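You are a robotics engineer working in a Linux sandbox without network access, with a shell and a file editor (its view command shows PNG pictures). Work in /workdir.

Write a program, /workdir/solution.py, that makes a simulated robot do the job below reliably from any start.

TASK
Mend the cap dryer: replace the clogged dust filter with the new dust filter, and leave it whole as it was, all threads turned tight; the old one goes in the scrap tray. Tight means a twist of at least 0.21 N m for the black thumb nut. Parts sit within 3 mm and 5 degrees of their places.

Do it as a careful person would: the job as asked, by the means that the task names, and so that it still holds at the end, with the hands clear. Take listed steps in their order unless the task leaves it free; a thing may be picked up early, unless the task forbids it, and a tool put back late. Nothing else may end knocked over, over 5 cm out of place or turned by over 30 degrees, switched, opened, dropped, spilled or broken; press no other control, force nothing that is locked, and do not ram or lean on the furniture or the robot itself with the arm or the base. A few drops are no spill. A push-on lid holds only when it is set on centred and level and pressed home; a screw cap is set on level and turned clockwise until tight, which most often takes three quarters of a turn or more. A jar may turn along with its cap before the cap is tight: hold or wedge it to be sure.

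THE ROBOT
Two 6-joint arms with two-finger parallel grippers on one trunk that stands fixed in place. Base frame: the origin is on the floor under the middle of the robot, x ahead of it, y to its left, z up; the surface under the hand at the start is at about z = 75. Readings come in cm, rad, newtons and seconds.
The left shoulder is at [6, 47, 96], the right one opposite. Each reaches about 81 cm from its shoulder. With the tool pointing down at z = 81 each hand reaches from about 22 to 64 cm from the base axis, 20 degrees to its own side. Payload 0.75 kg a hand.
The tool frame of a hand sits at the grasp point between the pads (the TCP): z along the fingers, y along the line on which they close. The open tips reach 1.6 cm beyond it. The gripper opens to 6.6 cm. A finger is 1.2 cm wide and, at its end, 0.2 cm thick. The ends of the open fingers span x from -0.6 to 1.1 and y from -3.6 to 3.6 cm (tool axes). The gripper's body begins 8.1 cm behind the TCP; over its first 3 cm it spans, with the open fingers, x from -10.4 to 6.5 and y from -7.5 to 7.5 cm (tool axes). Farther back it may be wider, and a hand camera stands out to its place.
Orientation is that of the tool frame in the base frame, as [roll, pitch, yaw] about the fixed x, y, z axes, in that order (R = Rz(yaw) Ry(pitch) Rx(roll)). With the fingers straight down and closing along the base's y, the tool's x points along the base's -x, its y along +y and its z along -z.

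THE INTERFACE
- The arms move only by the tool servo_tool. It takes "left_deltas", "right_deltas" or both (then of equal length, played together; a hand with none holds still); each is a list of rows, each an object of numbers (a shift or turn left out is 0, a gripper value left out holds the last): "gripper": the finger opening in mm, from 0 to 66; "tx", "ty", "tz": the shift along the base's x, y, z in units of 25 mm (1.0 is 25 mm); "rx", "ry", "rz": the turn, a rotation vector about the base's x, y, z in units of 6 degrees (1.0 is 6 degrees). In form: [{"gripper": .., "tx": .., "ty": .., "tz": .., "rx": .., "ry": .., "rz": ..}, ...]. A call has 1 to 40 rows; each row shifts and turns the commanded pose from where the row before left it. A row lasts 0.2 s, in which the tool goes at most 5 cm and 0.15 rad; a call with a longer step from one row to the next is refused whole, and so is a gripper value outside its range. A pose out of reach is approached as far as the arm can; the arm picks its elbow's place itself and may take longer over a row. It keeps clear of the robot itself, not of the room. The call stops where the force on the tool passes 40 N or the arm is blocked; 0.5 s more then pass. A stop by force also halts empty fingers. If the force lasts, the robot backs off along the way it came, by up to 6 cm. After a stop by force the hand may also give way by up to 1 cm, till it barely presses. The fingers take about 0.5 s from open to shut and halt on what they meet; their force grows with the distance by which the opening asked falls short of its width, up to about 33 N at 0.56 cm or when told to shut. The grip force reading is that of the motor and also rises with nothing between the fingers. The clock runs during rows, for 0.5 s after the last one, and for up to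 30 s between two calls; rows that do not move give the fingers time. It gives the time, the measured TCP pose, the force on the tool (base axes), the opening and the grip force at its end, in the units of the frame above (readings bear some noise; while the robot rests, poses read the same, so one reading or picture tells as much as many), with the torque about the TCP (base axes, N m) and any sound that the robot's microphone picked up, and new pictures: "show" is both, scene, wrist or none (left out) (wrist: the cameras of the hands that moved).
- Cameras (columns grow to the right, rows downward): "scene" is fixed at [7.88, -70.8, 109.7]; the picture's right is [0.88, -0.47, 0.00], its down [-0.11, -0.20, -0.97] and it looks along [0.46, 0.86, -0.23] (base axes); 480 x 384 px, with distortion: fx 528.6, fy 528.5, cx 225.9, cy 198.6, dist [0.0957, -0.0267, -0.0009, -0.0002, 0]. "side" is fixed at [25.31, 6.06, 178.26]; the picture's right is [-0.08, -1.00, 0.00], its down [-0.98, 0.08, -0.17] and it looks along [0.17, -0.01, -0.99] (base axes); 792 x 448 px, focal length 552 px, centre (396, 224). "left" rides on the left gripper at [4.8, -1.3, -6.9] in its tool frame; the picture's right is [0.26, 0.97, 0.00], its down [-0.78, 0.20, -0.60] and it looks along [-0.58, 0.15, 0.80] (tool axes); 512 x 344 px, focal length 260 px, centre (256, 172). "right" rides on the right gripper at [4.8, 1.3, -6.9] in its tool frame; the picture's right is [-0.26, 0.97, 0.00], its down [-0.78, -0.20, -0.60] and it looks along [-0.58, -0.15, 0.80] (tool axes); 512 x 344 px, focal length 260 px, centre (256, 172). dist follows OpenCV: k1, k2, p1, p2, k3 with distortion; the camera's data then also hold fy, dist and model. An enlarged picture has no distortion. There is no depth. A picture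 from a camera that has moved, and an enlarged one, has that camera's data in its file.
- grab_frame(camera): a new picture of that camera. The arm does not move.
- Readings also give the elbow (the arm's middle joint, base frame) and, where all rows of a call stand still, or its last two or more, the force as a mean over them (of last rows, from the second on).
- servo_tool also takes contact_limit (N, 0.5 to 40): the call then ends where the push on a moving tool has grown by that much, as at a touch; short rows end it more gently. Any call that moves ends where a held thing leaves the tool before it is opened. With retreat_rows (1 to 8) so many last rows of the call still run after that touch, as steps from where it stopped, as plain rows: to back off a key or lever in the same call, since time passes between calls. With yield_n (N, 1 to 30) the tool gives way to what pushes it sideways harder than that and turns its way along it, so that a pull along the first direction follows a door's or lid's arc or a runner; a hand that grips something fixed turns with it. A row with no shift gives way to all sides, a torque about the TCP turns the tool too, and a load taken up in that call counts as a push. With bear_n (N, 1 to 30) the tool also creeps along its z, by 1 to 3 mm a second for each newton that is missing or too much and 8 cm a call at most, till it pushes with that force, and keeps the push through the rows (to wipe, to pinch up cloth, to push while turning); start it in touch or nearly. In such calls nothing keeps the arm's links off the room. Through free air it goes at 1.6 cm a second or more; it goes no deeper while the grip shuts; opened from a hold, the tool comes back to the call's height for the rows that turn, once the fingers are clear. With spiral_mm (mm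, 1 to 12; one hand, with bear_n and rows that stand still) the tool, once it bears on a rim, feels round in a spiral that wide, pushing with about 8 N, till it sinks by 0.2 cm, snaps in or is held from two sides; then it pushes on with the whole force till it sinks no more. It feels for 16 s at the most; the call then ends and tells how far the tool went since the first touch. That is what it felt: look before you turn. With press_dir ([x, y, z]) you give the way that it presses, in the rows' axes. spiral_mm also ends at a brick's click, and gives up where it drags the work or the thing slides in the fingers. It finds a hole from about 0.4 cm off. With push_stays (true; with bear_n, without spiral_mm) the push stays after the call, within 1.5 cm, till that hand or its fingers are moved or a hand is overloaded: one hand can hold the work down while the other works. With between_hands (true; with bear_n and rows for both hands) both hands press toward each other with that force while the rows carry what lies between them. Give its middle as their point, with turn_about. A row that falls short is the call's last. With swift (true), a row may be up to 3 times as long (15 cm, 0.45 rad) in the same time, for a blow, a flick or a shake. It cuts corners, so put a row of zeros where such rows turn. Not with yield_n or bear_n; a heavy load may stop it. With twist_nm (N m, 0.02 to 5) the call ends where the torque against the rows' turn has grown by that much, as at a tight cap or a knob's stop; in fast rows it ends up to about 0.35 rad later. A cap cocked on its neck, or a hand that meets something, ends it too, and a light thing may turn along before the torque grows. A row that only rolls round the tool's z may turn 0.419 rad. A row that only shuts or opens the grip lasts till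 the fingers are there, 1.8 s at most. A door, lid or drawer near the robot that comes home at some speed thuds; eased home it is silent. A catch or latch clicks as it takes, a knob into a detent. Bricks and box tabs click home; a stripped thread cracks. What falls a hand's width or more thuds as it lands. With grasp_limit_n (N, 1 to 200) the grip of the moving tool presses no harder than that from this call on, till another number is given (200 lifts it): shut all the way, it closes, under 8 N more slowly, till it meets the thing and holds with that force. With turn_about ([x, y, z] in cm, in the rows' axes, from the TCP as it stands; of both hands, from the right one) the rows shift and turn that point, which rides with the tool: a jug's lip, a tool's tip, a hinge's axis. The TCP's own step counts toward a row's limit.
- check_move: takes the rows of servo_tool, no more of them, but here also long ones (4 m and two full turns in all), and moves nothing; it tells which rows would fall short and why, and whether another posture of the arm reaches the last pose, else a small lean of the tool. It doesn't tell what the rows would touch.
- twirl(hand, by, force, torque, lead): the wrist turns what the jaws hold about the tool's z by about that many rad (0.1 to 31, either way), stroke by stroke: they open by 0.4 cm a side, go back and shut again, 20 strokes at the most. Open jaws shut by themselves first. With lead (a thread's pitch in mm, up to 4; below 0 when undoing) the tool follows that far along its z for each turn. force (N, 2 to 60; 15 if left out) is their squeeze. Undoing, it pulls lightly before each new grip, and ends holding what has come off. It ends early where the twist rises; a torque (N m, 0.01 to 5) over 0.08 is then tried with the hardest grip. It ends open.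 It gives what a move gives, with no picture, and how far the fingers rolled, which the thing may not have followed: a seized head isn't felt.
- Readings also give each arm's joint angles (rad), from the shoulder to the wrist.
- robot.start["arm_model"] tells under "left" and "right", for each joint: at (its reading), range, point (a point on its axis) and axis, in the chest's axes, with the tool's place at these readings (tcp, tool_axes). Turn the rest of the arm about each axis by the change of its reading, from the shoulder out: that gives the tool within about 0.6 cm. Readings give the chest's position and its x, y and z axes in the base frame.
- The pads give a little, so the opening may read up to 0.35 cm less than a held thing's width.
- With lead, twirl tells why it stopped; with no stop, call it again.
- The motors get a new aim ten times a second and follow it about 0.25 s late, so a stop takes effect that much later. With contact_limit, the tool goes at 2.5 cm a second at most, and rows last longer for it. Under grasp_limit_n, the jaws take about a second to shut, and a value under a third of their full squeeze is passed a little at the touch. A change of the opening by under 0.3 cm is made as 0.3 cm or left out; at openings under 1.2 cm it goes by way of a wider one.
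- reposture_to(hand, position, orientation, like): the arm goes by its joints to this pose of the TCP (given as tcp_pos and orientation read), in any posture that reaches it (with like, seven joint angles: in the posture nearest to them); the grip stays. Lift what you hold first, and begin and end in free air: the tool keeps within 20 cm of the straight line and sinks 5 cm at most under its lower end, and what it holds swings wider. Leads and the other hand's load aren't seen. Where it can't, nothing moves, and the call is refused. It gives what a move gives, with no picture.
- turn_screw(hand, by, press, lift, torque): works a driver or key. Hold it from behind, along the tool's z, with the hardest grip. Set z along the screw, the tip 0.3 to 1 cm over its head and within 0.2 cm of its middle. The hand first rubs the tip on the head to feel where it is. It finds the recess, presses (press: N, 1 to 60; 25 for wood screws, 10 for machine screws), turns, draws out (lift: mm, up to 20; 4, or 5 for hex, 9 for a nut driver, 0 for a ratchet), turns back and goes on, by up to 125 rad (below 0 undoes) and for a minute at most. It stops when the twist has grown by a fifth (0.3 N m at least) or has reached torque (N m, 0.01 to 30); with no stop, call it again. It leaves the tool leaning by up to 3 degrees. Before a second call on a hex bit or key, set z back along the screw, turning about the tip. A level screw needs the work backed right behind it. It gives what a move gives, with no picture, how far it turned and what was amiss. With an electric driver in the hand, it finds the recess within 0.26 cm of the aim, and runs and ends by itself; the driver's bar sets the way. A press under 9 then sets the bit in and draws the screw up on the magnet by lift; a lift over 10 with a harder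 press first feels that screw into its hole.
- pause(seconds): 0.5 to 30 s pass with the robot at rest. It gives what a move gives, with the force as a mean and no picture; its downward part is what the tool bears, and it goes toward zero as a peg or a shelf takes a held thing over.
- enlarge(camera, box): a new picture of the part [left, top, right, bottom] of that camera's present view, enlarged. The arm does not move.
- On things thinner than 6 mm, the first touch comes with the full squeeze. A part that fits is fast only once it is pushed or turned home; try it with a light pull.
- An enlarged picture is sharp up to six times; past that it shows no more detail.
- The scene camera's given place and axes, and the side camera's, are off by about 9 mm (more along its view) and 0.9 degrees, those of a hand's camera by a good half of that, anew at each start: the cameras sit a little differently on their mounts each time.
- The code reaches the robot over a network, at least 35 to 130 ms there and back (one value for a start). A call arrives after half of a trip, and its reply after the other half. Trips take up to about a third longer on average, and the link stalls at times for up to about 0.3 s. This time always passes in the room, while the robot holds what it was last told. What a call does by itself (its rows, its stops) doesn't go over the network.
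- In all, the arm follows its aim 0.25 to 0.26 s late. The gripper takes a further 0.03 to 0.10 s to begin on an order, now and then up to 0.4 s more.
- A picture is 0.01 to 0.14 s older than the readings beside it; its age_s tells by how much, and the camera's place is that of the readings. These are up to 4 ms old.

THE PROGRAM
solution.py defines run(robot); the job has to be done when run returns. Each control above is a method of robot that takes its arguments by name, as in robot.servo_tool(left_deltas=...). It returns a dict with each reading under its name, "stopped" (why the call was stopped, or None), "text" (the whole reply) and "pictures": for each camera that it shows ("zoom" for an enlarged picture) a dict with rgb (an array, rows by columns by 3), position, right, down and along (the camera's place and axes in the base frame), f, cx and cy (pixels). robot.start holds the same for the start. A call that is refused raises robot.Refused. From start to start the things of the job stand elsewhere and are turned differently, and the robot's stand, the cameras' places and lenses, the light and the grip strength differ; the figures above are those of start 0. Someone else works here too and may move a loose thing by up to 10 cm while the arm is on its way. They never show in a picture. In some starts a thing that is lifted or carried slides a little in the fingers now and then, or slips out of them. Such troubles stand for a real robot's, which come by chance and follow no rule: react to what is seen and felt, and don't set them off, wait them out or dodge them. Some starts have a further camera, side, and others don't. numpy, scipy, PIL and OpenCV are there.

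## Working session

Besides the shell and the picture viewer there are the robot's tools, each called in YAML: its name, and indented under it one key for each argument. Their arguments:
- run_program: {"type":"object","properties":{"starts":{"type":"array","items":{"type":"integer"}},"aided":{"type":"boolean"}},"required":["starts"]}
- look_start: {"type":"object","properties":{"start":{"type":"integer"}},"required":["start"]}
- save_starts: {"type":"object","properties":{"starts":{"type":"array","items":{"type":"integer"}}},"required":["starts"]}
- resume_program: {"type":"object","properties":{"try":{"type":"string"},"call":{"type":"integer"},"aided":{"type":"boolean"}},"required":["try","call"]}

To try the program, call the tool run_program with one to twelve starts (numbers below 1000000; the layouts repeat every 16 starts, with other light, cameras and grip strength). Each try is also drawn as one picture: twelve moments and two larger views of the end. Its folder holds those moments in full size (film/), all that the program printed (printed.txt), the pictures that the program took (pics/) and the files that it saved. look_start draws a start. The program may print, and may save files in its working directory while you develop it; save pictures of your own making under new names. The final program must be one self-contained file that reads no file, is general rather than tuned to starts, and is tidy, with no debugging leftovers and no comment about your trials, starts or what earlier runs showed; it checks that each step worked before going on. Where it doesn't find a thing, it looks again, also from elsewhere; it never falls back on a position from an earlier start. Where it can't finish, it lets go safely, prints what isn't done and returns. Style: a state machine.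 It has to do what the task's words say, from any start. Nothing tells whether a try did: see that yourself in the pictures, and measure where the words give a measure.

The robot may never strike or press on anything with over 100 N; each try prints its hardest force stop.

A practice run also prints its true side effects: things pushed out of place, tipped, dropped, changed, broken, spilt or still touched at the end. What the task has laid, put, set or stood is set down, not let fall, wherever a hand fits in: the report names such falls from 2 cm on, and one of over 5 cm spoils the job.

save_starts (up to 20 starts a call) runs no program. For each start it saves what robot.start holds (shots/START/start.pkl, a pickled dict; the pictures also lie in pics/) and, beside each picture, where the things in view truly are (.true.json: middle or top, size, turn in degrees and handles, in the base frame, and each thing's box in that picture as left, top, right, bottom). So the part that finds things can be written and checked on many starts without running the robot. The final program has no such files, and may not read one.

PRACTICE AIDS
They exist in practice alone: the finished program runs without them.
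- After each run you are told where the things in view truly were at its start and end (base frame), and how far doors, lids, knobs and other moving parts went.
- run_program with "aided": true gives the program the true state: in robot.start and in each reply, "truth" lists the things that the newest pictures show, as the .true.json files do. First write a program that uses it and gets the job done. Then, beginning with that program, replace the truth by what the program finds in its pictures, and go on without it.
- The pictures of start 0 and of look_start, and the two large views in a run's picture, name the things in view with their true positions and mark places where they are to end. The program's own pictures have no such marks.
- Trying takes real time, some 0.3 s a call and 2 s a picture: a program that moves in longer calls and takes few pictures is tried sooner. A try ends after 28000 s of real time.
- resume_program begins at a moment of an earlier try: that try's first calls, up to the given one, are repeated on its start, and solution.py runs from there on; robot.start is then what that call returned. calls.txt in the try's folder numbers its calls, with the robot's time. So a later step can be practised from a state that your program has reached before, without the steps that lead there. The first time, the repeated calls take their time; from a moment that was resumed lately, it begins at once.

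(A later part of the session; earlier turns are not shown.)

```bash
cd /workdir && wc -l src/*.py && cat src/j_job.py | sed -n 1,420p
```

```text
   106 src/a_math.py
   191 src/b_solids.py
   236 src/c_vision.py
    76 src/d_hand.py
    66 src/e_chain.py
   186 src/f_arm.py
    80 src/g_belief.py
   179 src/h_parts.py
   293 src/i_plan.py
   765 src/j_job.py
  2178 total
# ---------------------------------------------------------------- the job

TIGHT = 0.21        # N m, as the task asks
TIGHT_AIM = 0.36    # well above that, as the reading isn't exact
PATIENCE = 20       # how many troubles are put up with
PRESS_DRIFT = 0.15  # as it begins to press, the soft arm slides a part twice so far away from its shoulder
LOOKOUTS = ((40, 16), (45, -8), (34, 26), (48, -18), (48, 12), (32, 0))
# the looks for a lost part: how far from its last place in x and y, from what height, and within what radius
SEARCHES = [(0.0, 0.0, 24.0, 11.0), (0.0, 0.0, 30.0, 14.0), (0.0, 0.0, 38.0, 28.0)] + [
    (far * math.cos(a), far * math.sin(a), 26.0, 12.0) for far, count in ((14, 6), (28, 12)) for a in around(count)]


class State(enum.Enum):
    """Each state is run by the method of Job with its name, which gives the next state."""

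    (SURVEY, CHOOSE, UNSCREW, DRAW_OFF, LOOK_ROUND, PLAN, MAKE_ROOM, APPROACH, GRASP, LIFT, CARRY, SET_DOWN, PEEK,
     SEAT, RELEASE, SCREW, HAUL_BACK, TIGHTEN, RECOVER, BACK_OFF, SEARCH, GIVE_UP, FINISH, END) = range(24)


def teal_spots(view):
    """Pixels in the middle of the view's teal patches, the largest first."""
    mask = ((view.tones[..., 1] < -2.0) & (view.tones[..., 2] < -0.8)).astype(np.uint8)
    _, _, stats, middles = cv2.connectedComponentsWithStats(mask)
    areas = stats[1:, cv2.CC_STAT_AREA]
    return [middles[1 + k] + 0.5 for k in np.argsort(-areas)[:4] if areas[k] > 60]


def redness(view, tones):
    return np.where((tones[:, 1] > 2.0) & (tones[:, 2] > 0.9), 1.0, -1.0)


def levelled(T, z=BOARD_TOP):
    return upright(T[0, 3], T[1, 3], z, yaw_of(T))


class Job:
    def __init__(self, robot):
        self.robot, self.arms = robot, [Arm(robot, "left"), Arm(robot, "right")]
        self.belief = Belief(self.arms)
        self.bench = bench = Bench(self.belief)
        self.planner = Planner(bench, self.arms)
        outer = [bench.cage, *bench.nuts, bench.hood, bench.guard, bench.charcoal]
        self.steps = ([(part, Site.BOARD) for part in outer] + [(bench.clogged, Site.TRAY)]
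                      + [(part, Site.DRYER) for part in [bench.fresh] + outer[::-1]])
        self.state, self.troubles, self.last_trouble, self.stops = State.SURVEY, 0, "", 0
        self.arm = self.arms[1]
        self.hold = self.site = self.taker = self.target = self.stroke = self.anchor = self.droop = self.home = None
        self.creep, self.hauls = np.eye(4), 0   # how the strokes have moved the dryer from its home

    def run(self):
        while self.state is not State.END:
            try:
                self.state = getattr(self, self.state.name.lower())()
            except (Trouble, self.robot.Refused) as trouble:
                self.note(trouble)
                self.state = State.RECOVER
            if self.troubles >= PATIENCE and self.state in (State.RECOVER, State.PLAN):
                self.state = State.GIVE_UP

    def note(self, trouble):
        self.troubles, self.last_trouble = self.troubles + 1, str(trouble)

    @property
    def part(self):
        return self.steps[0][0]

    # ------------------------------------------------------------ moving about

    def travel(self, goal, opening=None):
        arm, holding = self.arm, self.steps and self.part.site is Site.HAND
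        load = (self.part, self.hold) if holding else ()
        for T in self.planner.route(arm, goal, max(arm.opening, opening or 0), *load):
            way = arm.miss(T)
            if holding and -way[2] > max(2.0, norm(way[:2])):
                arm.descend(T)
            else:
                arm.go(T, 2.0 if holding else 3.0, opening)

    def rest(self):
        self.travel(shift(28, 42 * self.arm.side, BOARD_TOP + 34) @ pointing_down(math.pi, 0.1))

    def use(self, arm):
        if self.arm is not arm:
            self.rest()
        self.arm = arm

    def look_from_above(self, point, height, used, either_arm=False):
        if either_arm and point[1] * self.arm.side < -13:
            self.use(self.arms[self.arm is self.arms[0]])
        used.append(self.planner.viewpoint(self.arm, np.array([point[0], point[1], BOARD_TOP]), height, used))
        self.travel(used[-1], WIDE_OPEN)
        if not self.arm.calibrated:
            self.arm.calibrate()
        return self.arm.look()

    # ------------------------------------------------------------ seeing

    def sight_dryer(self, view, radius=0.0, turns=(0.0,), but=None):
        solids, others = self.bench.dryer_model(but)
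        if self.part.site is Site.HAND:
            others.append(Placed(self.part.solids, self.arm.T @ self.hold))
        return self.belief.sight(self.arm, view, solids, others, radius, turns)

    def find_dryer(self, view):
        """Find the dryer for the first time, by the teal knob of its cage."""
        bench, fits = self.bench, []
        solids = [BASE] + [Placed(part.solids, part.seat) for part in (bench.cage, bench.hood, *bench.nuts)]
        knob = bench.cage.seat[2, 3] + bench.cage.top - 0.5
        for pixel in teal_spots(view):
            guess = shift(*view.on_level(pixel, BOARD_TOP + knob)[:2], BOARD_TOP)
            spread = self.belief.spread_at(self.arm, guess[:3, 3]) + spread_of(0.6, 0.6, 0.2, 0.01, 0.01, 0.05)
            for start in scan(view, [BASE], guess, 3.5, HALF_ROUND, keep=3):
                start = nudged(start, np.r_[0, 0, 0, np.cross(UP, twist_between(start, guess)[:3]) / knob])
                near = locate(view, solids, start, 0.2 * spread)[0]
                fits.append(fit_edges(view, solids, near.T, guess @ spin("z", yaw_of(near.T)), spread))
        best = max(fits, key=lambda fit: fit.merit, default=None)
        if best and best.holds(0.5, 120):
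            self.belief.dryer = levelled(best.T)
            if not self.belief.take_in(self.arm, view, solids, (), best.T):
                self.belief.dryer = None

    def find_loose(self, view, part, guess, radius):
        """The fit of a part that lies within radius of guess, or None."""
        bench = self.bench
        spread = spread_of(0.5, 0.5, 0.35, 0.03, 0.03, 0.1)
        fits = [fit for fit in locate(view, part.solids, guess, spread, bench.screens(part), radius, part.turns)
                if guess[2, 3] > BOARD_TOP + 4 or bench.has_room(part, fit.T)]
        if fits and part is self.part and fits[0].holds(0.3, 12) and not fits[0].holds(0.8):
            fits[0] = self.try_tilts(view, fits[0])
        return next((fit for fit in fits if fit.holds(0.5 if radius < 5 else 0.62, 20)), None)

    def try_tilts(self, view, fit):
        """A clearly better fit of the part as leaning on something, or else the fit as it is."""
        part, middle = self.part, shift(z=self.part.hull[0].top / 2)
        starts = shift(z=0.3) @ fit.T @ middle @ spin("z", around(6)) @ spin("y", 0.35) @ spin("z", -around(6))
        spread, screens = spread_of(0.4, 0.4, 0.3, 0.12, 0.12, 0.1), self.bench.screens(part)
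        best = max((locate(view, part.solids, T, spread, screens)[0] for T in starts @ inv(middle)),
                   key=lambda fit: fit.merit)
        return best if best.holds(0.75, 25) and best.merit > 1.3 * fit.merit and tilt_of(best.T) > TILTED else fit

    def find_on_seat(self, view, part, rises=(0.0,)):
        """Whether the view shows the part on or over its seat. If it doesn't sit right there, it counts as astray."""
        seat, spread = self.bench.dryer @ part.seat, spread_of(0.3, 0.3, 0.3, 0.04, 0.04, 0.05)
        fit = max((locate(view, part.solids, shift(z=rise) @ seat, spread, self.bench.screens(part), 0.8)[0]
                   for rise in rises), key=lambda fit: fit.merit)
        off = twist_between(seat, fit.T)
        if not fit.holds(0.5) or fit.merit < 9 or off[2] < -0.7:
            return False
        right = norm(off[:2]) < part.leeway and abs(off[2]) < 0.35 and norm(off[3:5]) < 0.08
        part.site, part.pose = Site.DRYER if right or part.threaded else Site.ASTRAY, fit.T
        return True

    def find_bulky_parts(self, view):
        """Bring the places of the waiting hood and cage up to date. Gives those of them that the view shows."""
        found = []
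        for part in (self.bench.hood, self.bench.cage):
            for radius in (1.5, 11.0) if part.site is Site.BOARD and part is not self.part else ():
                fit = self.find_loose(view, part, levelled(part.pose), radius)
                if fit and fit.holds(0.5, 60):
                    part.pose = fit.T
                    found.append(part)
                    break
        return found

    def hood_offset(self, view):
        """How far the hood stands beside the middle of the base, as far as the view shows it."""
        bench, hood = self.bench, self.bench.hood
        seen = self.sight_dryer(view, 1.5, but=hood)
        spread = spread_of(0.15, 0.15, 0.1, 0.01, 0.01, 0.02)
        fit = fit_edges(view, hood.solids, bench.pose_of(hood), bench.pose_of(hood), spread, bench.screens(hood))
        return np.clip((inv(bench.dryer) @ fit.T if seen and fit.holds(0.5, 60) else hood.seat)[:2, 3], -0.2, 0.2)

    def find_tray(self, views, guess, radius):
        others = [Placed(part.hull, self.bench.pose_of(part)) for part in self.bench.standing()]
        if self.part.site is Site.HAND:
            others.append(Placed(self.part.hull, self.arm.T @ self.hold))
        tray, cover = find_patch(views, redness, TRAY[0].half[:2], levelled(guess, BOARD_TOP + 2), radius,
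                                 wrap(HALF_ROUND[:9], math.pi / 2), others)
        if cover > 0.4:
            self.bench.tray = levelled(tray)
        return cover > 0.4

    def find_board(self, views):
        """The board is the patch that has the colour round the dryer's foot."""
        things = [Placed([BASE], self.bench.dryer), Placed(Cage.hull, self.bench.pose_of(self.bench.cage))]
        ring = apply(self.bench.dryer, np.c_[13 * np.cos(around(90)), 9 * np.sin(around(90)), np.zeros(90)])
        colours = {view: np.median(view.sample(view.project(ring[view.shows(ring, things)])[0][None])[0], axis=0)
                   for view in views if view.shows(ring, things).sum() > 10}

        def likeness(view, tones):
            return np.where(np.linalg.norm((tones - colours[view])[:, 1:], axis=1) < 0.6, 1.0, -1.0)

        board, cover = find_patch(colours, likeness, BOARD_HALF, shift(42, 5, BOARD_TOP), 18.0,
                                  span(-0.12, 0.12, 0.02), things)
        return board if cover > 0.5 else None

    def tray_has_moved(self, view, distance):
        before = self.bench.tray
        if not self.find_tray([view], before, 12.0):
            self.arm.go(self.planner.above(self.arm, self.arm.T, 14.0, self.arm.opening), 1.5)
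            if not self.find_tray([self.arm.look()], before, 16.0):
                raise Trouble("the tray isn't where it was")
            return True
        return norm((self.bench.tray - before)[:2, 3]) > distance

    def observe(self, radius, view=None):
        """Look at the part where it lies. Gives how far it is from where it was thought to be."""
        part, before, view = self.part, self.bench.pose_of(self.part), view or self.arm.look()
        if part.site is Site.DRYER:
            found = self.sight_dryer(view, radius)
        else:
            found = self.find_loose(view, part, levelled(before) if part.site is Site.BOARD else before, radius)
            if found:
                part.pose, part.site = found.T, Site.ASTRAY if tilt_of(found.T) > TILTED else part.site
        if not found:
            raise Trouble("the %s isn't where it was" % part.name)
        moved = twist_between(before, self.bench.pose_of(part))
        return norm(moved[:3]) + 8 * abs(moved[5])

    def inspect_hold(self):
        """Look at how the part sits in the fingers, and give the view."""
        arm, part, view = self.arm, self.part, self.arm.look()
        if abs(arm.opening - part.width) > 0.45:
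            raise Trouble("the %s isn't in the fingers" % part.name)
        held, across = arm.T @ self.hold, arm.T[:3, 1]
        swing = np.r_[np.cross(across, held[:3, 3] - apply(arm.T, PADS)), across]
        spread = spread_of(0.25, 0.25, 0.25, 0.02, 0.02, 0.06) + np.outer(swing, swing) * 0.12 ** 2
        best = locate(view, part.solids, held, spread, radius=0.8)[0]
        for angle in (0.15, -0.15, 0.3, -0.3, 0.5, -0.5):
            if best.share < 0.6:
                swung = arm.T @ shift(*PADS) @ spin("y", angle) @ shift(*-PADS) @ self.hold
                best = max(best, locate(view, part.solids, swung, spread, radius=0.8)[0], key=lambda fit: fit.merit)
        if not best.holds(0.4, 15):
            raise Trouble("the %s can't be made out in the fingers" % part.name)
        self.hold = inv(arm.T) @ best.T
        return view

    # ------------------------------------------------------------ states: taking stock

    def survey(self):
        bench, views, used = self.bench, {arm: [] for arm in self.arms}, {arm: [] for arm in self.arms}
        for arm in self.arms:
            arm.go(self.planner.raised(arm, arm.T, BOARD_TOP + 30)[1], 2.0)
        for k, point in enumerate(LOOKOUTS):
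            self.use(self.arms[k % 2])
            for _ in range(2):
                aim = point if bench.dryer is None or views[self.arm] else bench.dryer[:2, 3]
                view = self.look_from_above(aim, 38.0, used[self.arm])
                if bench.dryer is None:
                    self.find_dryer(view)
                if bench.dryer is not None and self.sight_dryer(view, 3.0):
                    views[self.arm].append(view)
            if all(views[arm] and arm.calibrated for arm in self.arms) and self.take_stock(sum(views.values(), [])):
                return State.CHOOSE
        self.last_trouble = "the dryer, the new filter or the tray can't be found"
        return State.GIVE_UP

    def take_stock(self, views):
        bench, board = self.bench, self.find_board(views)
        if board is None or not self.find_tray(views, board, 34.0):
            return False
        fits = [self.find_loose(view, bench.fresh, board, 32.0) for view in views]
        fits = [fit for fit in fits if fit and fit.holds(0.5, 40)]
        if fits:
            bench.fresh.pose = max(fits, key=lambda fit: fit.merit).T
            bench.board, bench.fresh.site = board, Site.BOARD
        return bool(fits)

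    def choose(self):
        part, site = self.steps[0]
        on_stud = isinstance(part, Nut) and part.site is Site.DRYER
        if part.site is site and (not on_stud or part.tight):
            self.steps, self.hauls = self.steps[1:], 0
            return State.CHOOSE if self.steps else State.FINISH
        if on_stud:
            return State.SCREW if site is Site.DRYER else State.UNSCREW
        return State.LOOK_ROUND

    def look_round(self):
        """See to the hood: the close views don't show it, and it is tall enough to be in the gripper's way."""
        hood, used = self.bench.hood, []
        if hood.site is Site.BOARD and self.part is not hood:
            for height in (34.0, 38.0):
                view = self.look_from_above(hood.pose[:2, 3], height, used, either_arm=True)
                self.sight_dryer(view, 3.0)
                if hood in self.find_bulky_parts(view):
                    break
        elif self.steps[0] == (self.bench.cage, Site.DRYER):
            offs = [self.hood_offset(self.look_from_above(self.bench.dryer[:2, 3], 31.0, used)) for _ in range(2)]
            # the cage has play in the hood and the hood on its studs, so the cage is aimed between the two middles
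            hood.seat[:2, 3] = np.mean(offs, axis=0)
            self.bench.cage.seat[:2, 3] = 0.35 * hood.seat[:2, 3]
        return State.PLAN

    # ------------------------------------------------------------ states: moving a part

    def plan(self):
        cage = self.bench.cage
        cost, arm, self.hold, self.site, self.taker = self.planner.transfer(*self.steps[0], self.arm)
        if cost >= (CROWDED if cage.site is Site.BOARD and not cage.shifted and self.part is not cage else np.inf):
            return State.MAKE_ROOM
        self.use(arm)
        return State.APPROACH

    def make_room(self):
        """Have the bulkiest of the waiting parts put further aside."""
        waiting = [part for part in self.bench.standing(self.part) if part.site is Site.BOARD and not part.shifted]
        if not waiting:
            raise Trouble("no arm can move the %s" % self.part.name)
        part = max(waiting, key=lambda part: part.bulk)
        part.site, part.shifted = Site.ASTRAY, True
        self.steps.insert(0, (part, Site.BOARD))
        return State.PLAN

    def grasp_pose(self, rise=0.0):
        return shift(z=rise) @ self.bench.pose_of(self.part) @ inv(self.hold)

    def approach(self):
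        part, arm = self.part, self.arm
        over = part.top - part.grip + 1.5
        self.travel(self.planner.above(arm, self.grasp_pose(), over + 3.0, part.gape), part.gape)
        if self.observe(3.5) > 2.0:
            return State.PLAN
        arm.go(self.planner.above(arm, self.grasp_pose(), over, part.gape), 1.0)
        return State.GRASP if self.observe(2.0) < 1.0 else State.PLAN

    def grasp(self):
        part, arm, bench = self.part, self.arm, self.bench
        arm.align(self.grasp_pose(part.top - part.grip + 1.0), 0.25, 2)
        arm.descend(self.grasp_pose(0.2))
        if self.observe(1.0) > 0.6:
            raise Trouble("the %s has moved" % part.name)
        arm.align(self.grasp_pose(), 0.1, 3)
        before = arm.T
        arm.grip(0.0)
        if abs(arm.opening - part.width) > 0.35:
            raise Trouble("the fingers missed the %s" % part.name)
        self.hold = inv(before) @ bench.pose_of(part)
        return State.LIFT

    def lift(self):
        part, arm, bench = self.part, self.arm, self.bench
        start, site, part.pose = arm.T, part.site, bench.pose_of(part)
        part.site = Site.HAND
        if not arm.pull(shift(z=0.8) @ start, 4):
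            arm.feel_slack()
            arm.go(start, 0.5)
            part.site = site
            raise Trouble("the %s doesn't come off" % part.name)
        arm.go(shift(z=bench.lift_from(part, part.pose, site)) @ start, 0.5)
        if site is Site.DRYER:
            self.belief.loosen(0.15, 0.02)
        self.inspect_hold()
        return State.CARRY

    def carry(self):
        part, arm, planner = self.part, self.arm, self.planner
        places = planner.places(part, self.site, self.taker)
        cost, self.target = planner.placing(arm, part, self.hold, self.site, *places)
        if not np.isfinite(cost):
            if self.site is Site.BOARD:
                raise Trouble("there is no place for the %s" % part.name)
            self.site = Site.BOARD
            return State.CARRY
        if self.site is Site.DRYER:
            self.target = inv(self.bench.dryer) @ self.target
            return State.PEEK
        self.bench.bad_spots.append(self.target)   # till the part stands there
        self.travel(shift(z=self.bench.lift_from(part, self.target, self.site)) @ self.target @ inv(self.hold))
        return State.SET_DOWN

    def set_down(self):
        part, arm = self.part, self.arm
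        view = self.inspect_hold()
        if self.site is Site.TRAY and self.tray_has_moved(view, 1.0):
            return State.CARRY
        arm.descend(shift(z=0.7) @ self.target @ inv(self.hold))
        if self.site is Site.TRAY and self.tray_has_moved(self.inspect_hold(), 1.7):
            raise Trouble("the tray has moved")
        arm.press_down(3.0)
        if (arm.T @ self.hold)[2, 3] > self.target[2, 3] + 0.7:
            raise Trouble("something is under the %s" % part.name)
        self.bench.bad_spots.pop()
        return State.RELEASE

    def peek(self):
        """Sight the dryer beside the held part, from further places till enough of it has shown."""
        seen, used = 0, []
        while len(used) < 3 and seen < GOOD_VIEW:
            used.append(self.planner.peek(self.arm, self.part, self.hold, self.bench.dryer @ self.target, used))
            self.travel(used[-1])
            seen += self.sight_dryer(self.inspect_hold(), 2.5)
        if not seen:
            raise Trouble("the dryer can't be made out")
        return State.SEAT

    def seat(self):
        part, arm, bench = self.part, self.arm, self.bench
        inward = unit((arm.chain.shoulder - (bench.dryer @ part.seat)[:3, 3]) * (1, 1, 0))

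        def at(height):
            return bench.dryer @ shift(z=height - part.seat[2, 3]) @ self.target @ inv(self.hold)

        def guide():
            return apply(self.hold, part.guide * UP)

        def off():
            return apply(inv(bench.dryer @ part.seat) @ arm.T, guide()) - part.guide * UP

        def seated(within):
            if norm(off()[:2]) > 0.7:
                raise Trouble("the %s has slid off its seat" % part.name)
            return off()[2] < within

        arm.go(at(part.clear), 1.0)
        arm.align(at(part.clear), 0.15, 2)
        arm.descend(at(part.entry + 0.7))
        self.sight_dryer(self.inspect_hold())
        arm.align(at(part.entry + 0.4), 0.2, 2)
        arm.steer(shift(*PRESS_DRIFT * inward) @ at(part.entry), guide(), 0.06)
```

```bash
cd /workdir && cat src/j_job.py | sed -n 420,770p
```

```text
        arm.steer(shift(*PRESS_DRIFT * inward) @ at(part.entry), guide(), 0.06)
        arm.press_down(3.0)
        self.belief.loosen(0.1, 0.01)
        sunk = min(0.5 * (part.entry - part.seat[2, 3]), 0.8)
        if not seated(sunk):
            arm.press_down(4.0, spiral_mm=4)
        if not seated(0.3):
            arm.press_down(3.0)
        if not seated(sunk):
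            raise Trouble("the %s doesn't find its seat" % part.name)
        for _ in range(3 if part is bench.cage else 0):   # its pin has play in the hood
            self.sight_dryer(self.inspect_hold())
            if norm(off()[:2]) < 0.07:
                break
            arm.steer(at(part.entry), guide(), 0.05, 3)
        return State.RELEASE

    def let_go(self):
        arm, part = self.arm, self.part
        arm.grip(part.gape)
        arm.go(shift(z=part.top - part.grip + 1.0) @ arm.T, 0.5)

    def release(self):
        part, arm = self.part, self.arm
        part.site, part.pose = self.site, arm.T @ self.hold
        self.let_go()
        arm.go(self.planner.above(arm, arm.T, 2.0, part.gape), 1.5)
        view = arm.look()
        if part.site is not Site.DRYER:
            self.observe(1.5, view)
            if part.site is Site.TRAY:
                self.find_tray([view], self.bench.tray, 12.0)
                part.site = self.bench.site_at(part.pose)
        elif not (self.sight_dryer(view, 1.5, but=part) and self.find_on_seat(view, part)):
            raise Trouble("the %s doesn't show on its seat" % part.name)
        elif part.site is Site.ASTRAY:
            part.leeway += 0.03
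            self.note("the %s doesn't sit right" % part.name)
        return State.CHOOSE

    # ------------------------------------------------------------ states: the nuts

    def stroke_pose(self, roll=0.0, rise=0.0):
        """The tool round the nut, rolled from mid-stroke and raised by so much."""
        return shift(z=rise) @ self.bench.pose_of(self.part) @ self.stroke @ spin("z", roll)

    def straddle(self):
        """Bring the open fingers round the nut."""
        arm, self.stroke = self.planner.strokes(self.part, self.arm)
        self.use(arm)
        self.travel(self.planner.above(arm, self.stroke_pose(), 4.0, NUT_GAPE), NUT_GAPE)
        self.observe(3.0)
        arm.go(self.planner.above(arm, self.stroke_pose(), 1.8, NUT_GAPE), 1.0)
        self.observe(1.0)
        arm.align(self.stroke_pose(rise=1.3), 0.2, 2)
        arm.descend(self.stroke_pose(rise=0.2))
        self.part.wound, self.stops, self.anchor, self.droop = False, 0, None, 0.2
        self.home = self.bench.dryer @ inv(self.creep)

    def see_nut(self):
        """Look where the strokes have left the dryer, and how high the nut stands on its stud."""
        nut, bench, view = self.part, self.bench, self.arm.look()
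        self.belief.loosen(0.2, 0.02)
        seen = self.sight_dryer(view, 1.2, but=nut)
        spread = spread_of(0.12, 0.12, 0.15, 0.01, 0.01, 0.01)
        fit = locate(view, nut.solids, bench.pose_of(nut), spread, bench.screens(nut))[0]
        if not (seen and fit.holds(0.4, 15)):
            raise Trouble("the %s doesn't show on its stud" % nut.name)
        nut.seen_at((inv(bench.dryer) @ fit.T)[2, 3])
        self.creep = inv(self.home) @ bench.dryer

    def centre_on_nut(self, roll, play=0.0):
        """Stand round the nut, and give that pose. Within play the hand keeps to its first place.

        The strokes draw the nut onto the hand's axis, so a hand that always followed would walk off with the dryer.
        """
        for _ in range(2):
            self.see_nut()
            tool = self.stroke_pose(roll)
            self.anchor = self.stroke_pose() if self.anchor is None else self.anchor
            back = (self.anchor - self.stroke_pose())[:2, 3]
            tool = shift(*back * min(1.0, play / max(norm(back), 0.01))) @ tool
            miss = self.arm.miss(tool)
            if not play or norm(miss[:3]) > 0.3 or norm(miss[3:]) > 0.05:
                self.arm.align(tool, 0.1, 3)
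            if norm(miss[3:]) < 0.2:
                break
        return tool

    def wind(self, sweep, count=4, force=LIGHT_GRIP, play=0.4, keep_hold=False):
        """Give the nut some strokes, clockwise if sweep is positive. Gives whether they all ran."""
        nut, tool = self.part, self.centre_on_nut(-sweep / 2, play)
        aim = shift(z=self.droop - 0.25 * keep_hold) @ tool
        stopped = self.arm.strokes(aim, count, sweep, NUT_GAPE, force, keep_hold)
        nut.wound, self.stops = True, self.stops + 1 if stopped else 0
        if self.stops > 2:
            raise Trouble(stopped)
        if stopped:
            self.arm.grip(NUT_GAPE)
        if sweep < 0 or not stopped:   # in doubt the nut counts as looser
            nut.turns_out -= count * sweep / SWEEP / 8
        if not (stopped or keep_hold):
            self.droop = np.clip(self.droop + 0.5 * self.arm.miss(tool)[2], -0.2, 0.6)
        return not stopped

    def leave_nut(self):
        self.see_nut()
        self.arm.align(self.stroke_pose(), 0.2, 1)
        self.arm.go(self.stroke_pose(rise=1.5), 0.5)

    def way_home(self):
        return ((self.home - self.bench.dryer) @ self.part.seat)[:3, 3] * (1, 1, 0)

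    def has_crept(self, distance):
        """Whether the nut's end of the dryer is that far from home, while the nut is fit to draw it by."""
        return norm(self.way_home()) > distance and 0.5 < self.part.turns_out < 4.0 and self.hauls < 3

    def haul_back(self):
        nut, arm = self.part, self.arm
        self.hauls += 1
        for _ in range(4):
            tool, way = self.centre_on_nut(0.0), self.way_home()
            goal = shift(*unit(way) * min(norm(way), 1.6)) @ tool
            if norm(way) < 0.6 or not np.isfinite(arm.chain.strain(arm.chain.solve(goal))):
                break
            arm.grip(0.0, 2 * LIGHT_GRIP)
            start = arm.T
            arm.pull(goal, 3)
            arm.feel_slack()
            arm.go(arm.T, 0.5)
            arm.grip(NUT_GAPE)
            self.belief.dragged(nut.seat[0, 3], (arm.T - start)[:3, 3] * (1, 1, 0))
        self.leave_nut()
        return State.CHOOSE

    def unscrew(self):
        nut = self.part
        self.straddle()
        if nut.rise < 0.1 or nut.tight:
            self.wind(-SWEEP / 2, 3, FIRM_GRIP, 0.0)
        nut.tight, start = False, nut.turns_out
        while nut.turns_out < Nut.thread_turns - (0.9 if nut.rise > 0.35 else -2.0):
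            if nut.turns_out > start + 3 and nut.rise < 0.12:
                nut.turns_out, nut.tight = 0.0, True
                raise Trouble("the %s doesn't turn" % nut.name)
            self.wind(-SWEEP)
            if self.has_crept(2.0):
                return State.HAUL_BACK
        return State.DRAW_OFF

    def draw_off(self):
        """One more stroke, and a try to lift the nut: once it is loose, a new grip could knock it off its stud."""
        nut, arm, bench = self.part, self.arm, self.bench
        if nut.turns_out > Nut.thread_turns + 5:
            nut.turns_out = Nut.thread_turns - 1.0
            raise Trouble("the %s doesn't come off" % nut.name)
        if not self.wind(-SWEEP, 1, play=0.3, keep_hold=True):
            return State.DRAW_OFF
        if arm.miss(self.stroke_pose(-SWEEP / 2))[2] < -0.45:   # it would slip out of so high a grip
            return self.swing_back()
        arm.grip(0.0, 2 * LIGHT_GRIP)
        if abs(arm.opening - nut.width) > 0.45:
            raise Trouble("the fingers missed the %s" % nut.name)
        start, self.hold = arm.T, inv(arm.T) @ bench.pose_of(nut)
        if not self.comes_off():
            return self.swing_back()
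        nut.lies_at(Site.HAND, bench.pose_of(nut))
        self.site, self.taker = Site.BOARD, arm
        arm.grip(0.0)
        arm.go(shift(z=bench.lift_from(nut, nut.pose, Site.DRYER)) @ start, 0.5)
        self.inspect_hold()
        return State.CARRY

    def swing_back(self):
        self.arm.play([STILL] + [self.arm.roll(SWEEP / 2)] * 2, NUT_GAPE)
        return State.DRAW_OFF

    def comes_off(self):
        """Lift the held nut a little. If it is caught on its stud, lower it again."""
        arm, start = self.arm, self.arm.T
        self.belief.loosen(0.2, 0.02)
        for rise in (1.2, 2.3):
            arm.pull(shift(z=rise) @ start, 2)
            if self.dryer_hangs():
                arm.feel_slack()
                arm.go(start, 0.5)
                return False
        return True

    def dryer_hangs(self):
        """Whether the lifted nut has taken its end of the dryer along."""
        nut, dryer, view = self.part, self.bench.dryer, self.arm.look()
        solids, others = self.bench.dryer_model(but=nut)
        others = [other for other in others if other.solids is not nut.solids]
        others.append(Placed(nut.solids, self.arm.T @ self.hold))
        far, rise = -math.copysign(BASE.half[0], nut.seat[0, 3]), (others[-1].T - dryer @ nut.seat)[2, 3]
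        spread = self.belief.prediction(self.arm)[1] + spread_of(0.3, 0.3, 0.1, 0.01, 0.01, 0.03)
        tilts = spin("y", np.array([0.0, 0.5, 0.9]) * rise / (far - nut.seat[0, 3]))
        fit = max((locate(view, solids, T, spread, others)[0] for T in dryer @ shift(far) @ tilts @ shift(-far)),
                  key=lambda fit: fit.merit)
        if not fit.holds(0.4):
            return self.arm.force[2] < -7.0
        return ((fit.T - dryer) @ nut.seat)[2, 3] > 0.45 * rise

    def screw(self):
        nut = self.part
        self.straddle()
        if not nut.threaded:
            nut.threaded = True
            for count in (1, 3):
                self.wind(SWEEP, count, play=0.0)
        while nut.turns_out > 0.5:
            if nut.rise > Nut.pitch * nut.turns_out + 0.35:
                return self.start_nut_anew()
            if self.has_crept(1.3):
                return State.HAUL_BACK
            if not self.wind(SWEEP) and nut.turns_out < 1:
                break
        return State.TIGHTEN

    def start_nut_anew(self):
        nut = self.part
        self.note("the %s doesn't run down its stud" % nut.name)
        nut.turns_out, nut.tight = min(nut.rise / Nut.pitch, Nut.thread_turns) - 1.0, True
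        self.steps.insert(0, (nut, Site.BOARD))
        self.leave_nut()
        return State.CHOOSE

    def wrench(self):
        """Grip the nut hard and turn it in small steps till it is tight.

        Gives the highest twist of the first steps: in the later ones, the leaning fingers strain against the stud.
        """
        arm = self.arm
        self.centre_on_nut(-SWEEP / 2)
        arm.play([arm.roll(0.06)] * 2)
        friction, twists = max(arm.twist, 0.03), [0.0]
        arm.grip(0.0)
        while len(twists) < 14 and twists[-1] < TIGHT_AIM and arm.opening > Nut.width - 0.15:
            if arm.play([arm.roll(0.05)]):
                break
            twists.append(arm.twist - friction)
        arm.grip(NUT_GAPE)
        return max(twists[:9])

    def tighten(self):
        """Wrench the nut till it has twice proved tight; strokes on a tight nut would drag the dryer along."""
        nut, twists, before = self.part, [0.0], self.bench.dryer
        for _ in range(16):
            twists.append(self.wrench())
            if sorted(twists)[-2] > TIGHT + 0.07 or abs(twist_between(before, self.bench.dryer)[5]) > 0.12:
                break
            if twists[-1] < 0.08 and nut.rise > 0.25:
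                self.wind(SWEEP)
        self.see_nut()
        if nut.rise > 0.35:
            return self.start_nut_anew()
        self.leave_nut()
        if max(twists) < TIGHT + 0.03:
            raise Trouble("the %s isn't tight yet" % nut.name)
        nut.tight = True
        return State.CHOOSE

    # ------------------------------------------------------------ states: when something has gone wrong

    def recover(self):
        part, arm = self.part, self.arm
        if self.bench.board is None:
            return State.SURVEY
        if part.site is Site.HAND:
            part.pose = arm.T @ self.hold
            if abs(arm.opening - part.width) < 0.45:
                return State.BACK_OFF
            part.site = Site.ASTRAY
        arm.grip(max(arm.opening, part.gape))
        arm.move(self.planner.above(arm, arm.T, part.top - part.grip + 2.0, part.gape), 0.5)
        return State.SEARCH

    def back_off(self):
        """Raise the held part for another try. Now and then it is put on the board first, to be gripped anew."""
        part, arm, bench, start = self.part, self.arm, self.bench, self.arm.T
        off = (part.pose - bench.dryer @ part.seat)[:3, 3]
        if isinstance(part, Nut) and norm(off[:2]) < 1.5 and off[2] < 1.0 and not self.comes_off():
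            self.site = Site.DRYER
            return State.RELEASE
        rise = bench.lift_from(part, part.pose, Site.DRYER) if norm(off[:2]) < 1.5 else 1.5
        arm.go(shift(z=min(rise, max(1.0, BOARD_TOP + part.clear - part.pose[2, 3]))) @ start, 0.5)
        if self.troubles % 3 == 0:
            self.site = Site.BOARD
        self.inspect_hold()
        return State.CARRY

    def search(self):
        part, bench, used = self.part, self.bench, []
        last = bench.pose_of(part)
        for k, (x, y, height, radius) in enumerate(SEARCHES):
            spot = shift(x, y) @ last
            if bench.margin_at(spot[:3, 3]) < -4.0:
                continue
            height = max(height, last[2, 3] - BOARD_TOP + part.top + 14)
            view = self.look_from_above(spot[:2, 3], height, used if k < 3 else [], either_arm=True)
            seen = self.sight_dryer(view, 11.0, wrap(HALF_ROUND, math.pi), but=part)
            self.find_bulky_parts(view)
            if seen and part.site in (Site.DRYER, Site.ASTRAY) and self.find_on_seat(view, part, (0.0, 1.5)):
                return State.CHOOSE
            for level in () if part.threaded and k < 2 else (BOARD_TOP, BOARD_TOP + BASE_TOP):
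                fit = self.find_loose(view, part, levelled(spot, level), radius)
                if fit:
                    self.find_tray([view], bench.tray, 12.0)
                    part.lies_at(bench.site_at(fit.T), fit.T)
                    return State.CHOOSE
        self.last_trouble = "the %s can't be found" % part.name
        return State.GIVE_UP

    def give_up(self):
        left = ["%s to the %s" % (part.name, site.name.lower()) for part, site in self.steps]
        print("Stopped, because %s. Not done: %s." % (self.last_trouble, "; ".join(left)))
        try:
            if self.part.site is Site.HAND:
                self.site, self.taker = Site.BOARD, self.arm
                self.carry()
                self.arm.descend(shift(z=0.8) @ self.target @ inv(self.hold))
        except (Trouble, self.robot.Refused):
            pass
        try:
            if self.part.site is Site.HAND:
                for _ in range(3):
                    self.arm.press_down(2.0)
                self.part.site, self.part.pose = Site.ASTRAY, self.arm.T @ self.hold
            self.let_go()
            self.rest()
        except (Trouble, self.robot.Refused):
            pass
        return State.END

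    def finish(self):
        print("The new dust filter is in, the dryer is whole with both nuts tight, and the old filter is in the tray.")
        try:
            self.rest()
        except (Trouble, self.robot.Refused):
            pass
        return State.END


def run(robot):
    Job(robot).run()
```

```bash
cd /workdir && cat src/f_arm.py src/g_belief.py
```

```text
# ---------------------------------------------------------------- one arm

# how far each joint's command has to lead it before it moves, backwards and forwards
FRICTION_BAND = np.array([[-0.002, -0.017, -0.004, -0.002, -0.003, -0.002], [0.002, 0.009, 0.004, 0.002, 0.003, 0.002]])
ARM_STIFFNESS = np.array([15000.0, 15000.0, 20000.0])   # of the first three joints, in N cm a rad
WIDE_OPEN = 6.6
LIGHT_GRIP, FIRM_GRIP = 8.0, 40.0


def lead_for(change, ramp):
    """The lead that moves each joint by that change; a change under ramp gets only its share."""
    return np.minimum(np.abs(change) / ramp, 1) * np.where(change < 0, *FRICTION_BAND)


def row_of(twist, opening):
    steps = np.r_[twist[:3] / 2.5, np.degrees(twist[3:]) / 6]
    row = dict(zip(("tx", "ty", "tz", "rx", "ry", "rz"), map(float, steps)))
    if opening is not None:
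        row["gripper"] = float(np.clip(10 * opening, 0, 66))
    return row


class Arm:
    """Moves the tool to true poses: the readings are corrected by the estimated joint offsets."""

    def __init__(self, robot, name):
        self.robot, self.name, self.side = robot, name, 1 if name == "left" else -1
        self.chain = Chain(robot.start["arm_model"][name], np.array(robot.start["chest position"], float))
        self.lens, self.mount, self.calibrated = robot.start["pictures"][name], nominal_mount(self.side), False
        self.body = body_points(self.side)
        self.offsets, self.slack, self.travel = np.zeros((3, 6))
        self.q = np.array(robot.start[name + "_joint angles"], float)[MOVING]
        self.take_readings(robot.start)

    def take_readings(self, reply):
        def read(name):
            return np.array(reply[self.name + "_" + name], float)

        self.reading = pose(read("tcp_pos"), Rotation.from_euler("xyz", read("orientation")).as_matrix())
        q = read("joint angles")[MOVING]
        self.jacobian = self.chain.jacobian(q)
        q += np.clip(self.joint_step(twist_between(self.chain.forward(q), self.reading)), -0.005, 0.005)
        self.travel = self.travel + np.abs(q - self.q)
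        self.q, self.opening = q, float(read("gripper_width"))
        self.force, self.twist = read("contact_force"), -float(read("moment") @ self.reading[:3, 2])

    def joint_step(self, twist):
        return np.linalg.lstsq(self.jacobian, twist, rcond=1e-4)[0]

    def jacobian_at(self, point):
        """How a point of the tool frame moves with the joints."""
        J = self.jacobian.copy()
        J[:3] -= skew(self.reading[:3, :3] @ point) @ J[3:]
        return J

    @property
    def posture(self):
        return self.q + self.offsets

    @property
    def T(self):
        return self.chain.forward(self.posture)

    def miss(self, T):
        return twist_between(self.T, T)

    def play(self, twists, opening=None, **options):
        """Run rows, keeping track of how far each joint's command lies beyond it. Gives why they stopped."""
        openings = opening if isinstance(opening, list) else [opening] * len(twists)
        for k in range(0, len(twists), 40):
            part, before, command = twists[k:k + 40], self.q, self.reading
            rows = [row_of(twist, gap) for twist, gap in zip(part, openings[k:])]
            reply = self.robot.servo_tool(**{self.name + "_deltas": rows}, **options)
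            self.take_readings(reply)
            if reply["stopped"]:
                self.slack = np.zeros(6)
                return reply["stopped"]
            for twist in part:
                command = nudged(command, twist)
            moved = self.q - before
            slack = self.slack + self.joint_step(twist_between(self.reading, command))
            self.slack = np.where(np.abs(moved) > 0.03, lead_for(moved, 0.03), np.clip(slack, *FRICTION_BAND))
        return None

    def move(self, T, step=3.0, opening=None):
        """One move to the true pose T in rows of at most step, allowing for the joints' friction."""
        goal = self.chain.solve(T)
        if norm(twist_between(self.chain.forward(goal), T)[:3]) > 0.1:
            raise Trouble("a pose is out of the %s arm's reach" % self.name)
        change = goal - self.posture
        poses = self.chain.path(self.posture, goal, step)
        first = twist_between(poses[0], self.chain.forward(self.q + self.slack))
        last = twist_between(poses[-1], self.chain.forward(self.q + change + lead_for(change, 0.003)))
        poses = [nudged(P, first + (last - first) * k / (len(poses) - 1)) for k, P in enumerate(poses)]
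        return self.play([twist_between(P, Q) for P, Q in zip(poses, poses[1:])], opening)

    def go(self, T, step=3.0, opening=None):
        stopped = self.move(T, step, opening)
        if stopped:
            raise Trouble(stopped)

    def descend(self, T):
        """Go down slowly in short legs, so that the soft joints keep the push on anything in the way low."""
        for leg in [*self.chain.path(self.posture, self.chain.solve(T), 2.6)[1:-1], T]:
            self.go(leg, 0.5)
            if self.force[2] > (7.0 if self.miss(leg)[2] < -1.2 else 15.0):
                raise Trouble("something is under the %s hand" % self.name)

    def align(self, T, within, tries=6):
        for _ in range(tries):
            miss = self.miss(T)
            if norm(miss[:2]) < within and abs(miss[2]) < 0.12 and norm(miss[3:]) < 0.015:
                break
            self.go(T, 0.5)

    def steer(self, T, point, within, tries=5):
        """Bring a point of the tool frame over its place at T, by the turret and the wrist: they stick least."""
        light, weights = [0, 3, 4, 5], np.array([1.0, 1.0, 0.0, 3.0, 3.0, 8.0])
        for _ in range(tries):
            miss = twist_between(self.T @ shift(*point), T @ shift(*point))
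            if norm(miss[:2]) < within and abs(miss[5]) < 0.012:
                break
            J, change = self.jacobian_at(point), np.zeros(6)
            change[light] = np.linalg.lstsq(weights[:, None] * J[:, light], 0.85 * weights * miss, rcond=None)[0]
            self.go(self.chain.forward(self.posture + change), 0.5)

    def pull(self, T, tries):
        """Draw towards T, a little harder with each try. Gives whether the tool came along."""
        way = unit(self.miss(T)[:3])
        for _ in range(tries):
            self.go(T, 0.5)
            if self.miss(T)[:3] @ way < 0.45:
                return True
        return False

    def press_down(self, force, **options):
        """Sink until the tool bears on something."""
        for _ in range(1 if options else 12):
            height = self.T[2, 3]
            self.play([STILL] * 8, bear_n=force, press_dir=[0, 0, -1], **options)
            self.slack = np.zeros(6)
            if height - self.T[2, 3] < 0.12:
                break

    def grip(self, opening, force=FIRM_GRIP):
        return self.play([STILL], opening, grasp_limit_n=force)

    def roll(self, angle, T=None):
        return np.r_[0, 0, 0, angle * (self.reading if T is None else T)[:3, 2]]

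    def feel_slack(self):
        """Under a load the commands lead by more than friction; the motors' torques tell by how much."""
        self.slack[:3] = -self.force @ self.jacobian_at(-self.chain.hand * UP)[:3, :3] / ARM_STIFFNESS

    def strokes(self, T, count, sweep, gape, force, keep_hold=False):
        """With the joints aimed at T and no further: shut, roll by sweep, open and roll back, count times."""
        aim, k = self.chain.solve(T) - self.offsets, math.ceil(abs(sweep) / 0.4)
        out, back = ([STILL] + [self.roll(a / k, self.chain.forward(aim))] * k + [STILL] for a in (sweep, -sweep))
        self.feel_slack()
        rows = [self.jacobian @ (aim - self.q - self.slack), STILL] + (out + back) * count
        openings = [gape] * 2 + ([0.0] * len(out) + [gape] * len(back)) * count
        return self.play(rows[:-len(back)] if keep_hold else rows, openings, grasp_limit_n=force)

    def picture(self):
        self.play([STILL])
        return self.robot.grab_frame(camera=self.name)["pictures"][self.name]

    def camera_at(self, T, opening):
        return Camera(self.lens, T @ self.mount, [finger_screen(T, opening)])

    def look(self):
        view = View(self.picture(), None)
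        self.place_view(view)
        return view

    def place_view(self, view):
        view.T, view.screens = self.T @ self.mount, [finger_screen(self.T, self.opening)]

    def calibrate(self):
        """Find how the camera sits, from the fingers at two openings."""
        shots = []
        for opening in (3.0, WIDE_OPEN):
            self.grip(opening)
            shots.append((self.picture(), self.opening))
        fit = fit_mount(shots, nominal_mount(self.side))
        self.mount, self.calibrated = fit.T, fit.holds(0.6)
# ---------------------------------------------------------------- the dryer's place and the arms' offsets

DRIFT = np.array([0.003, 0.004, 0.006, 0.007, 0.007, 0.012])   # of the joint offsets, over a long move
GOOD_VIEW = 45   # edge samples of the dryer; a view with fewer is trusted less


class Belief:
    """A Kalman filter over both arms' joint offsets and the dryer's x, y, z and yaw."""

    def __init__(self, arms):
        self.arms, self.dryer = arms, None
        self.P = spread_of(*[0.02, 0.025, 0.04, 0.04, 0.04, 0.04] * 2, 3.0, 3.0, 0.2, 0.2)
        for arm in arms:   # the offsets turn the hand by degrees, but move its tips by millimetres only
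            tool = shift(38, 10 * arm.side, 95) @ pointing_down(math.pi, 0.0)
            block, J = self.block(arm), arm.chain.jacobian(arm.chain.solve(tool))[:3]
            self.P[block, block] = inv(inv(self.P[block, block]) + J.T @ J / 0.4 ** 2)

    def block(self, arm):
        k = 6 * self.arms.index(arm)
        return slice(k, k + 6)

    def loosen(self, distance, turn):
        self.P[12:, 12:] += spread_of(distance, distance, 0, turn)

    def dragged(self, x, way):
        """The dryer's point at x has been drawn that way; its other end has trailed after it."""
        along = self.dryer[:3, 0]
        self.dryer = shift(*way) @ self.dryer @ shift(x) @ spin("z", np.cross(along, way)[2] / (2 * x)) @ shift(-x)
        self.loosen(0.3, 0.03)

    def slopes(self, arm, point):
        """How a thing at point seems to shift and turn as the arm's offsets change."""
        block = self.block(arm)
        self.P[block, block] += spread_of(*DRIFT * min(norm(arm.travel), 1.0))
        arm.travel = np.zeros(6)
        carry = np.eye(6)
        carry[:3, 3:] = -skew(point - arm.T[:3, 3])
        H = np.zeros((6, 16))
        H[:, block] = -carry @ arm.jacobian
        return H

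    def spread_at(self, arm, point):
        """How far off a thing at point may seem to this arm."""
        H = self.slopes(arm, point)
        return H @ self.P @ H.T

    def prediction(self, arm):
        H = self.slopes(arm, self.dryer[:3, 3])
        H[[0, 1, 2, 5], [12, 13, 14, 15]] = 1
        return H, H @ self.P @ H.T + spread_of(0.02, 0.02, 0.02, 0.001, 0.001, 0.001)

    def sight(self, arm, view, solids, others=(), radius=0.0, turns=(0.0,)):
        """Look for the dryer up to radius from where it is expected, and take in what the view shows."""
        S = self.prediction(arm)[1]
        fit = locate(view, solids, self.dryer, S, others)[0]
        if radius:
            loose = S + spread_of(0.5, 0.5, 0.05, 0.005, 0.005, 0.04)
            other = locate(view, solids, self.dryer, loose, others, radius, turns)[0]
            if other.holds(0.45, 40) and other.merit > 1.15 * fit.merit + 3:
                fit, jump = other, twist_between(self.dryer, other.T)
                if jump @ np.linalg.solve(S, jump) > 16:
                    self.loosen(norm(jump[:2]), jump[5])
        return self.take_in(arm, view, solids, others, fit.T)

    def take_in(self, arm, view, solids, others, start):
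        """Fit the dryer from start and update the belief. Gives how many edge samples agreed, or 0 if too few did."""
        H, S = self.prediction(arm)
        trust = np.clip(len(view.outline(Placed(solids, start), others)) / GOOD_VIEW, 0.3, 1.0) ** 2
        fit = fit_edges(view, solids, start, self.dryer, trust * S, others, (3, 2))
        if not fit.holds(0.42, 14):
            return 0
        change = self.P @ H.T @ np.linalg.solve(S, twist_between(self.dryer, fit.T))
        gain = trust * fit.information @ inv(trust * S @ fit.information + np.eye(6))
        self.P -= self.P @ H.T @ gain @ H @ self.P
        self.P = (self.P + self.P.T) / 2
        for each in self.arms:
            each.offsets = each.offsets + change[self.block(each)]
        self.dryer = nudged(self.dryer, np.r_[change[12:15], 0, 0, change[15]])
        arm.place_view(view)
        return fit.count
```

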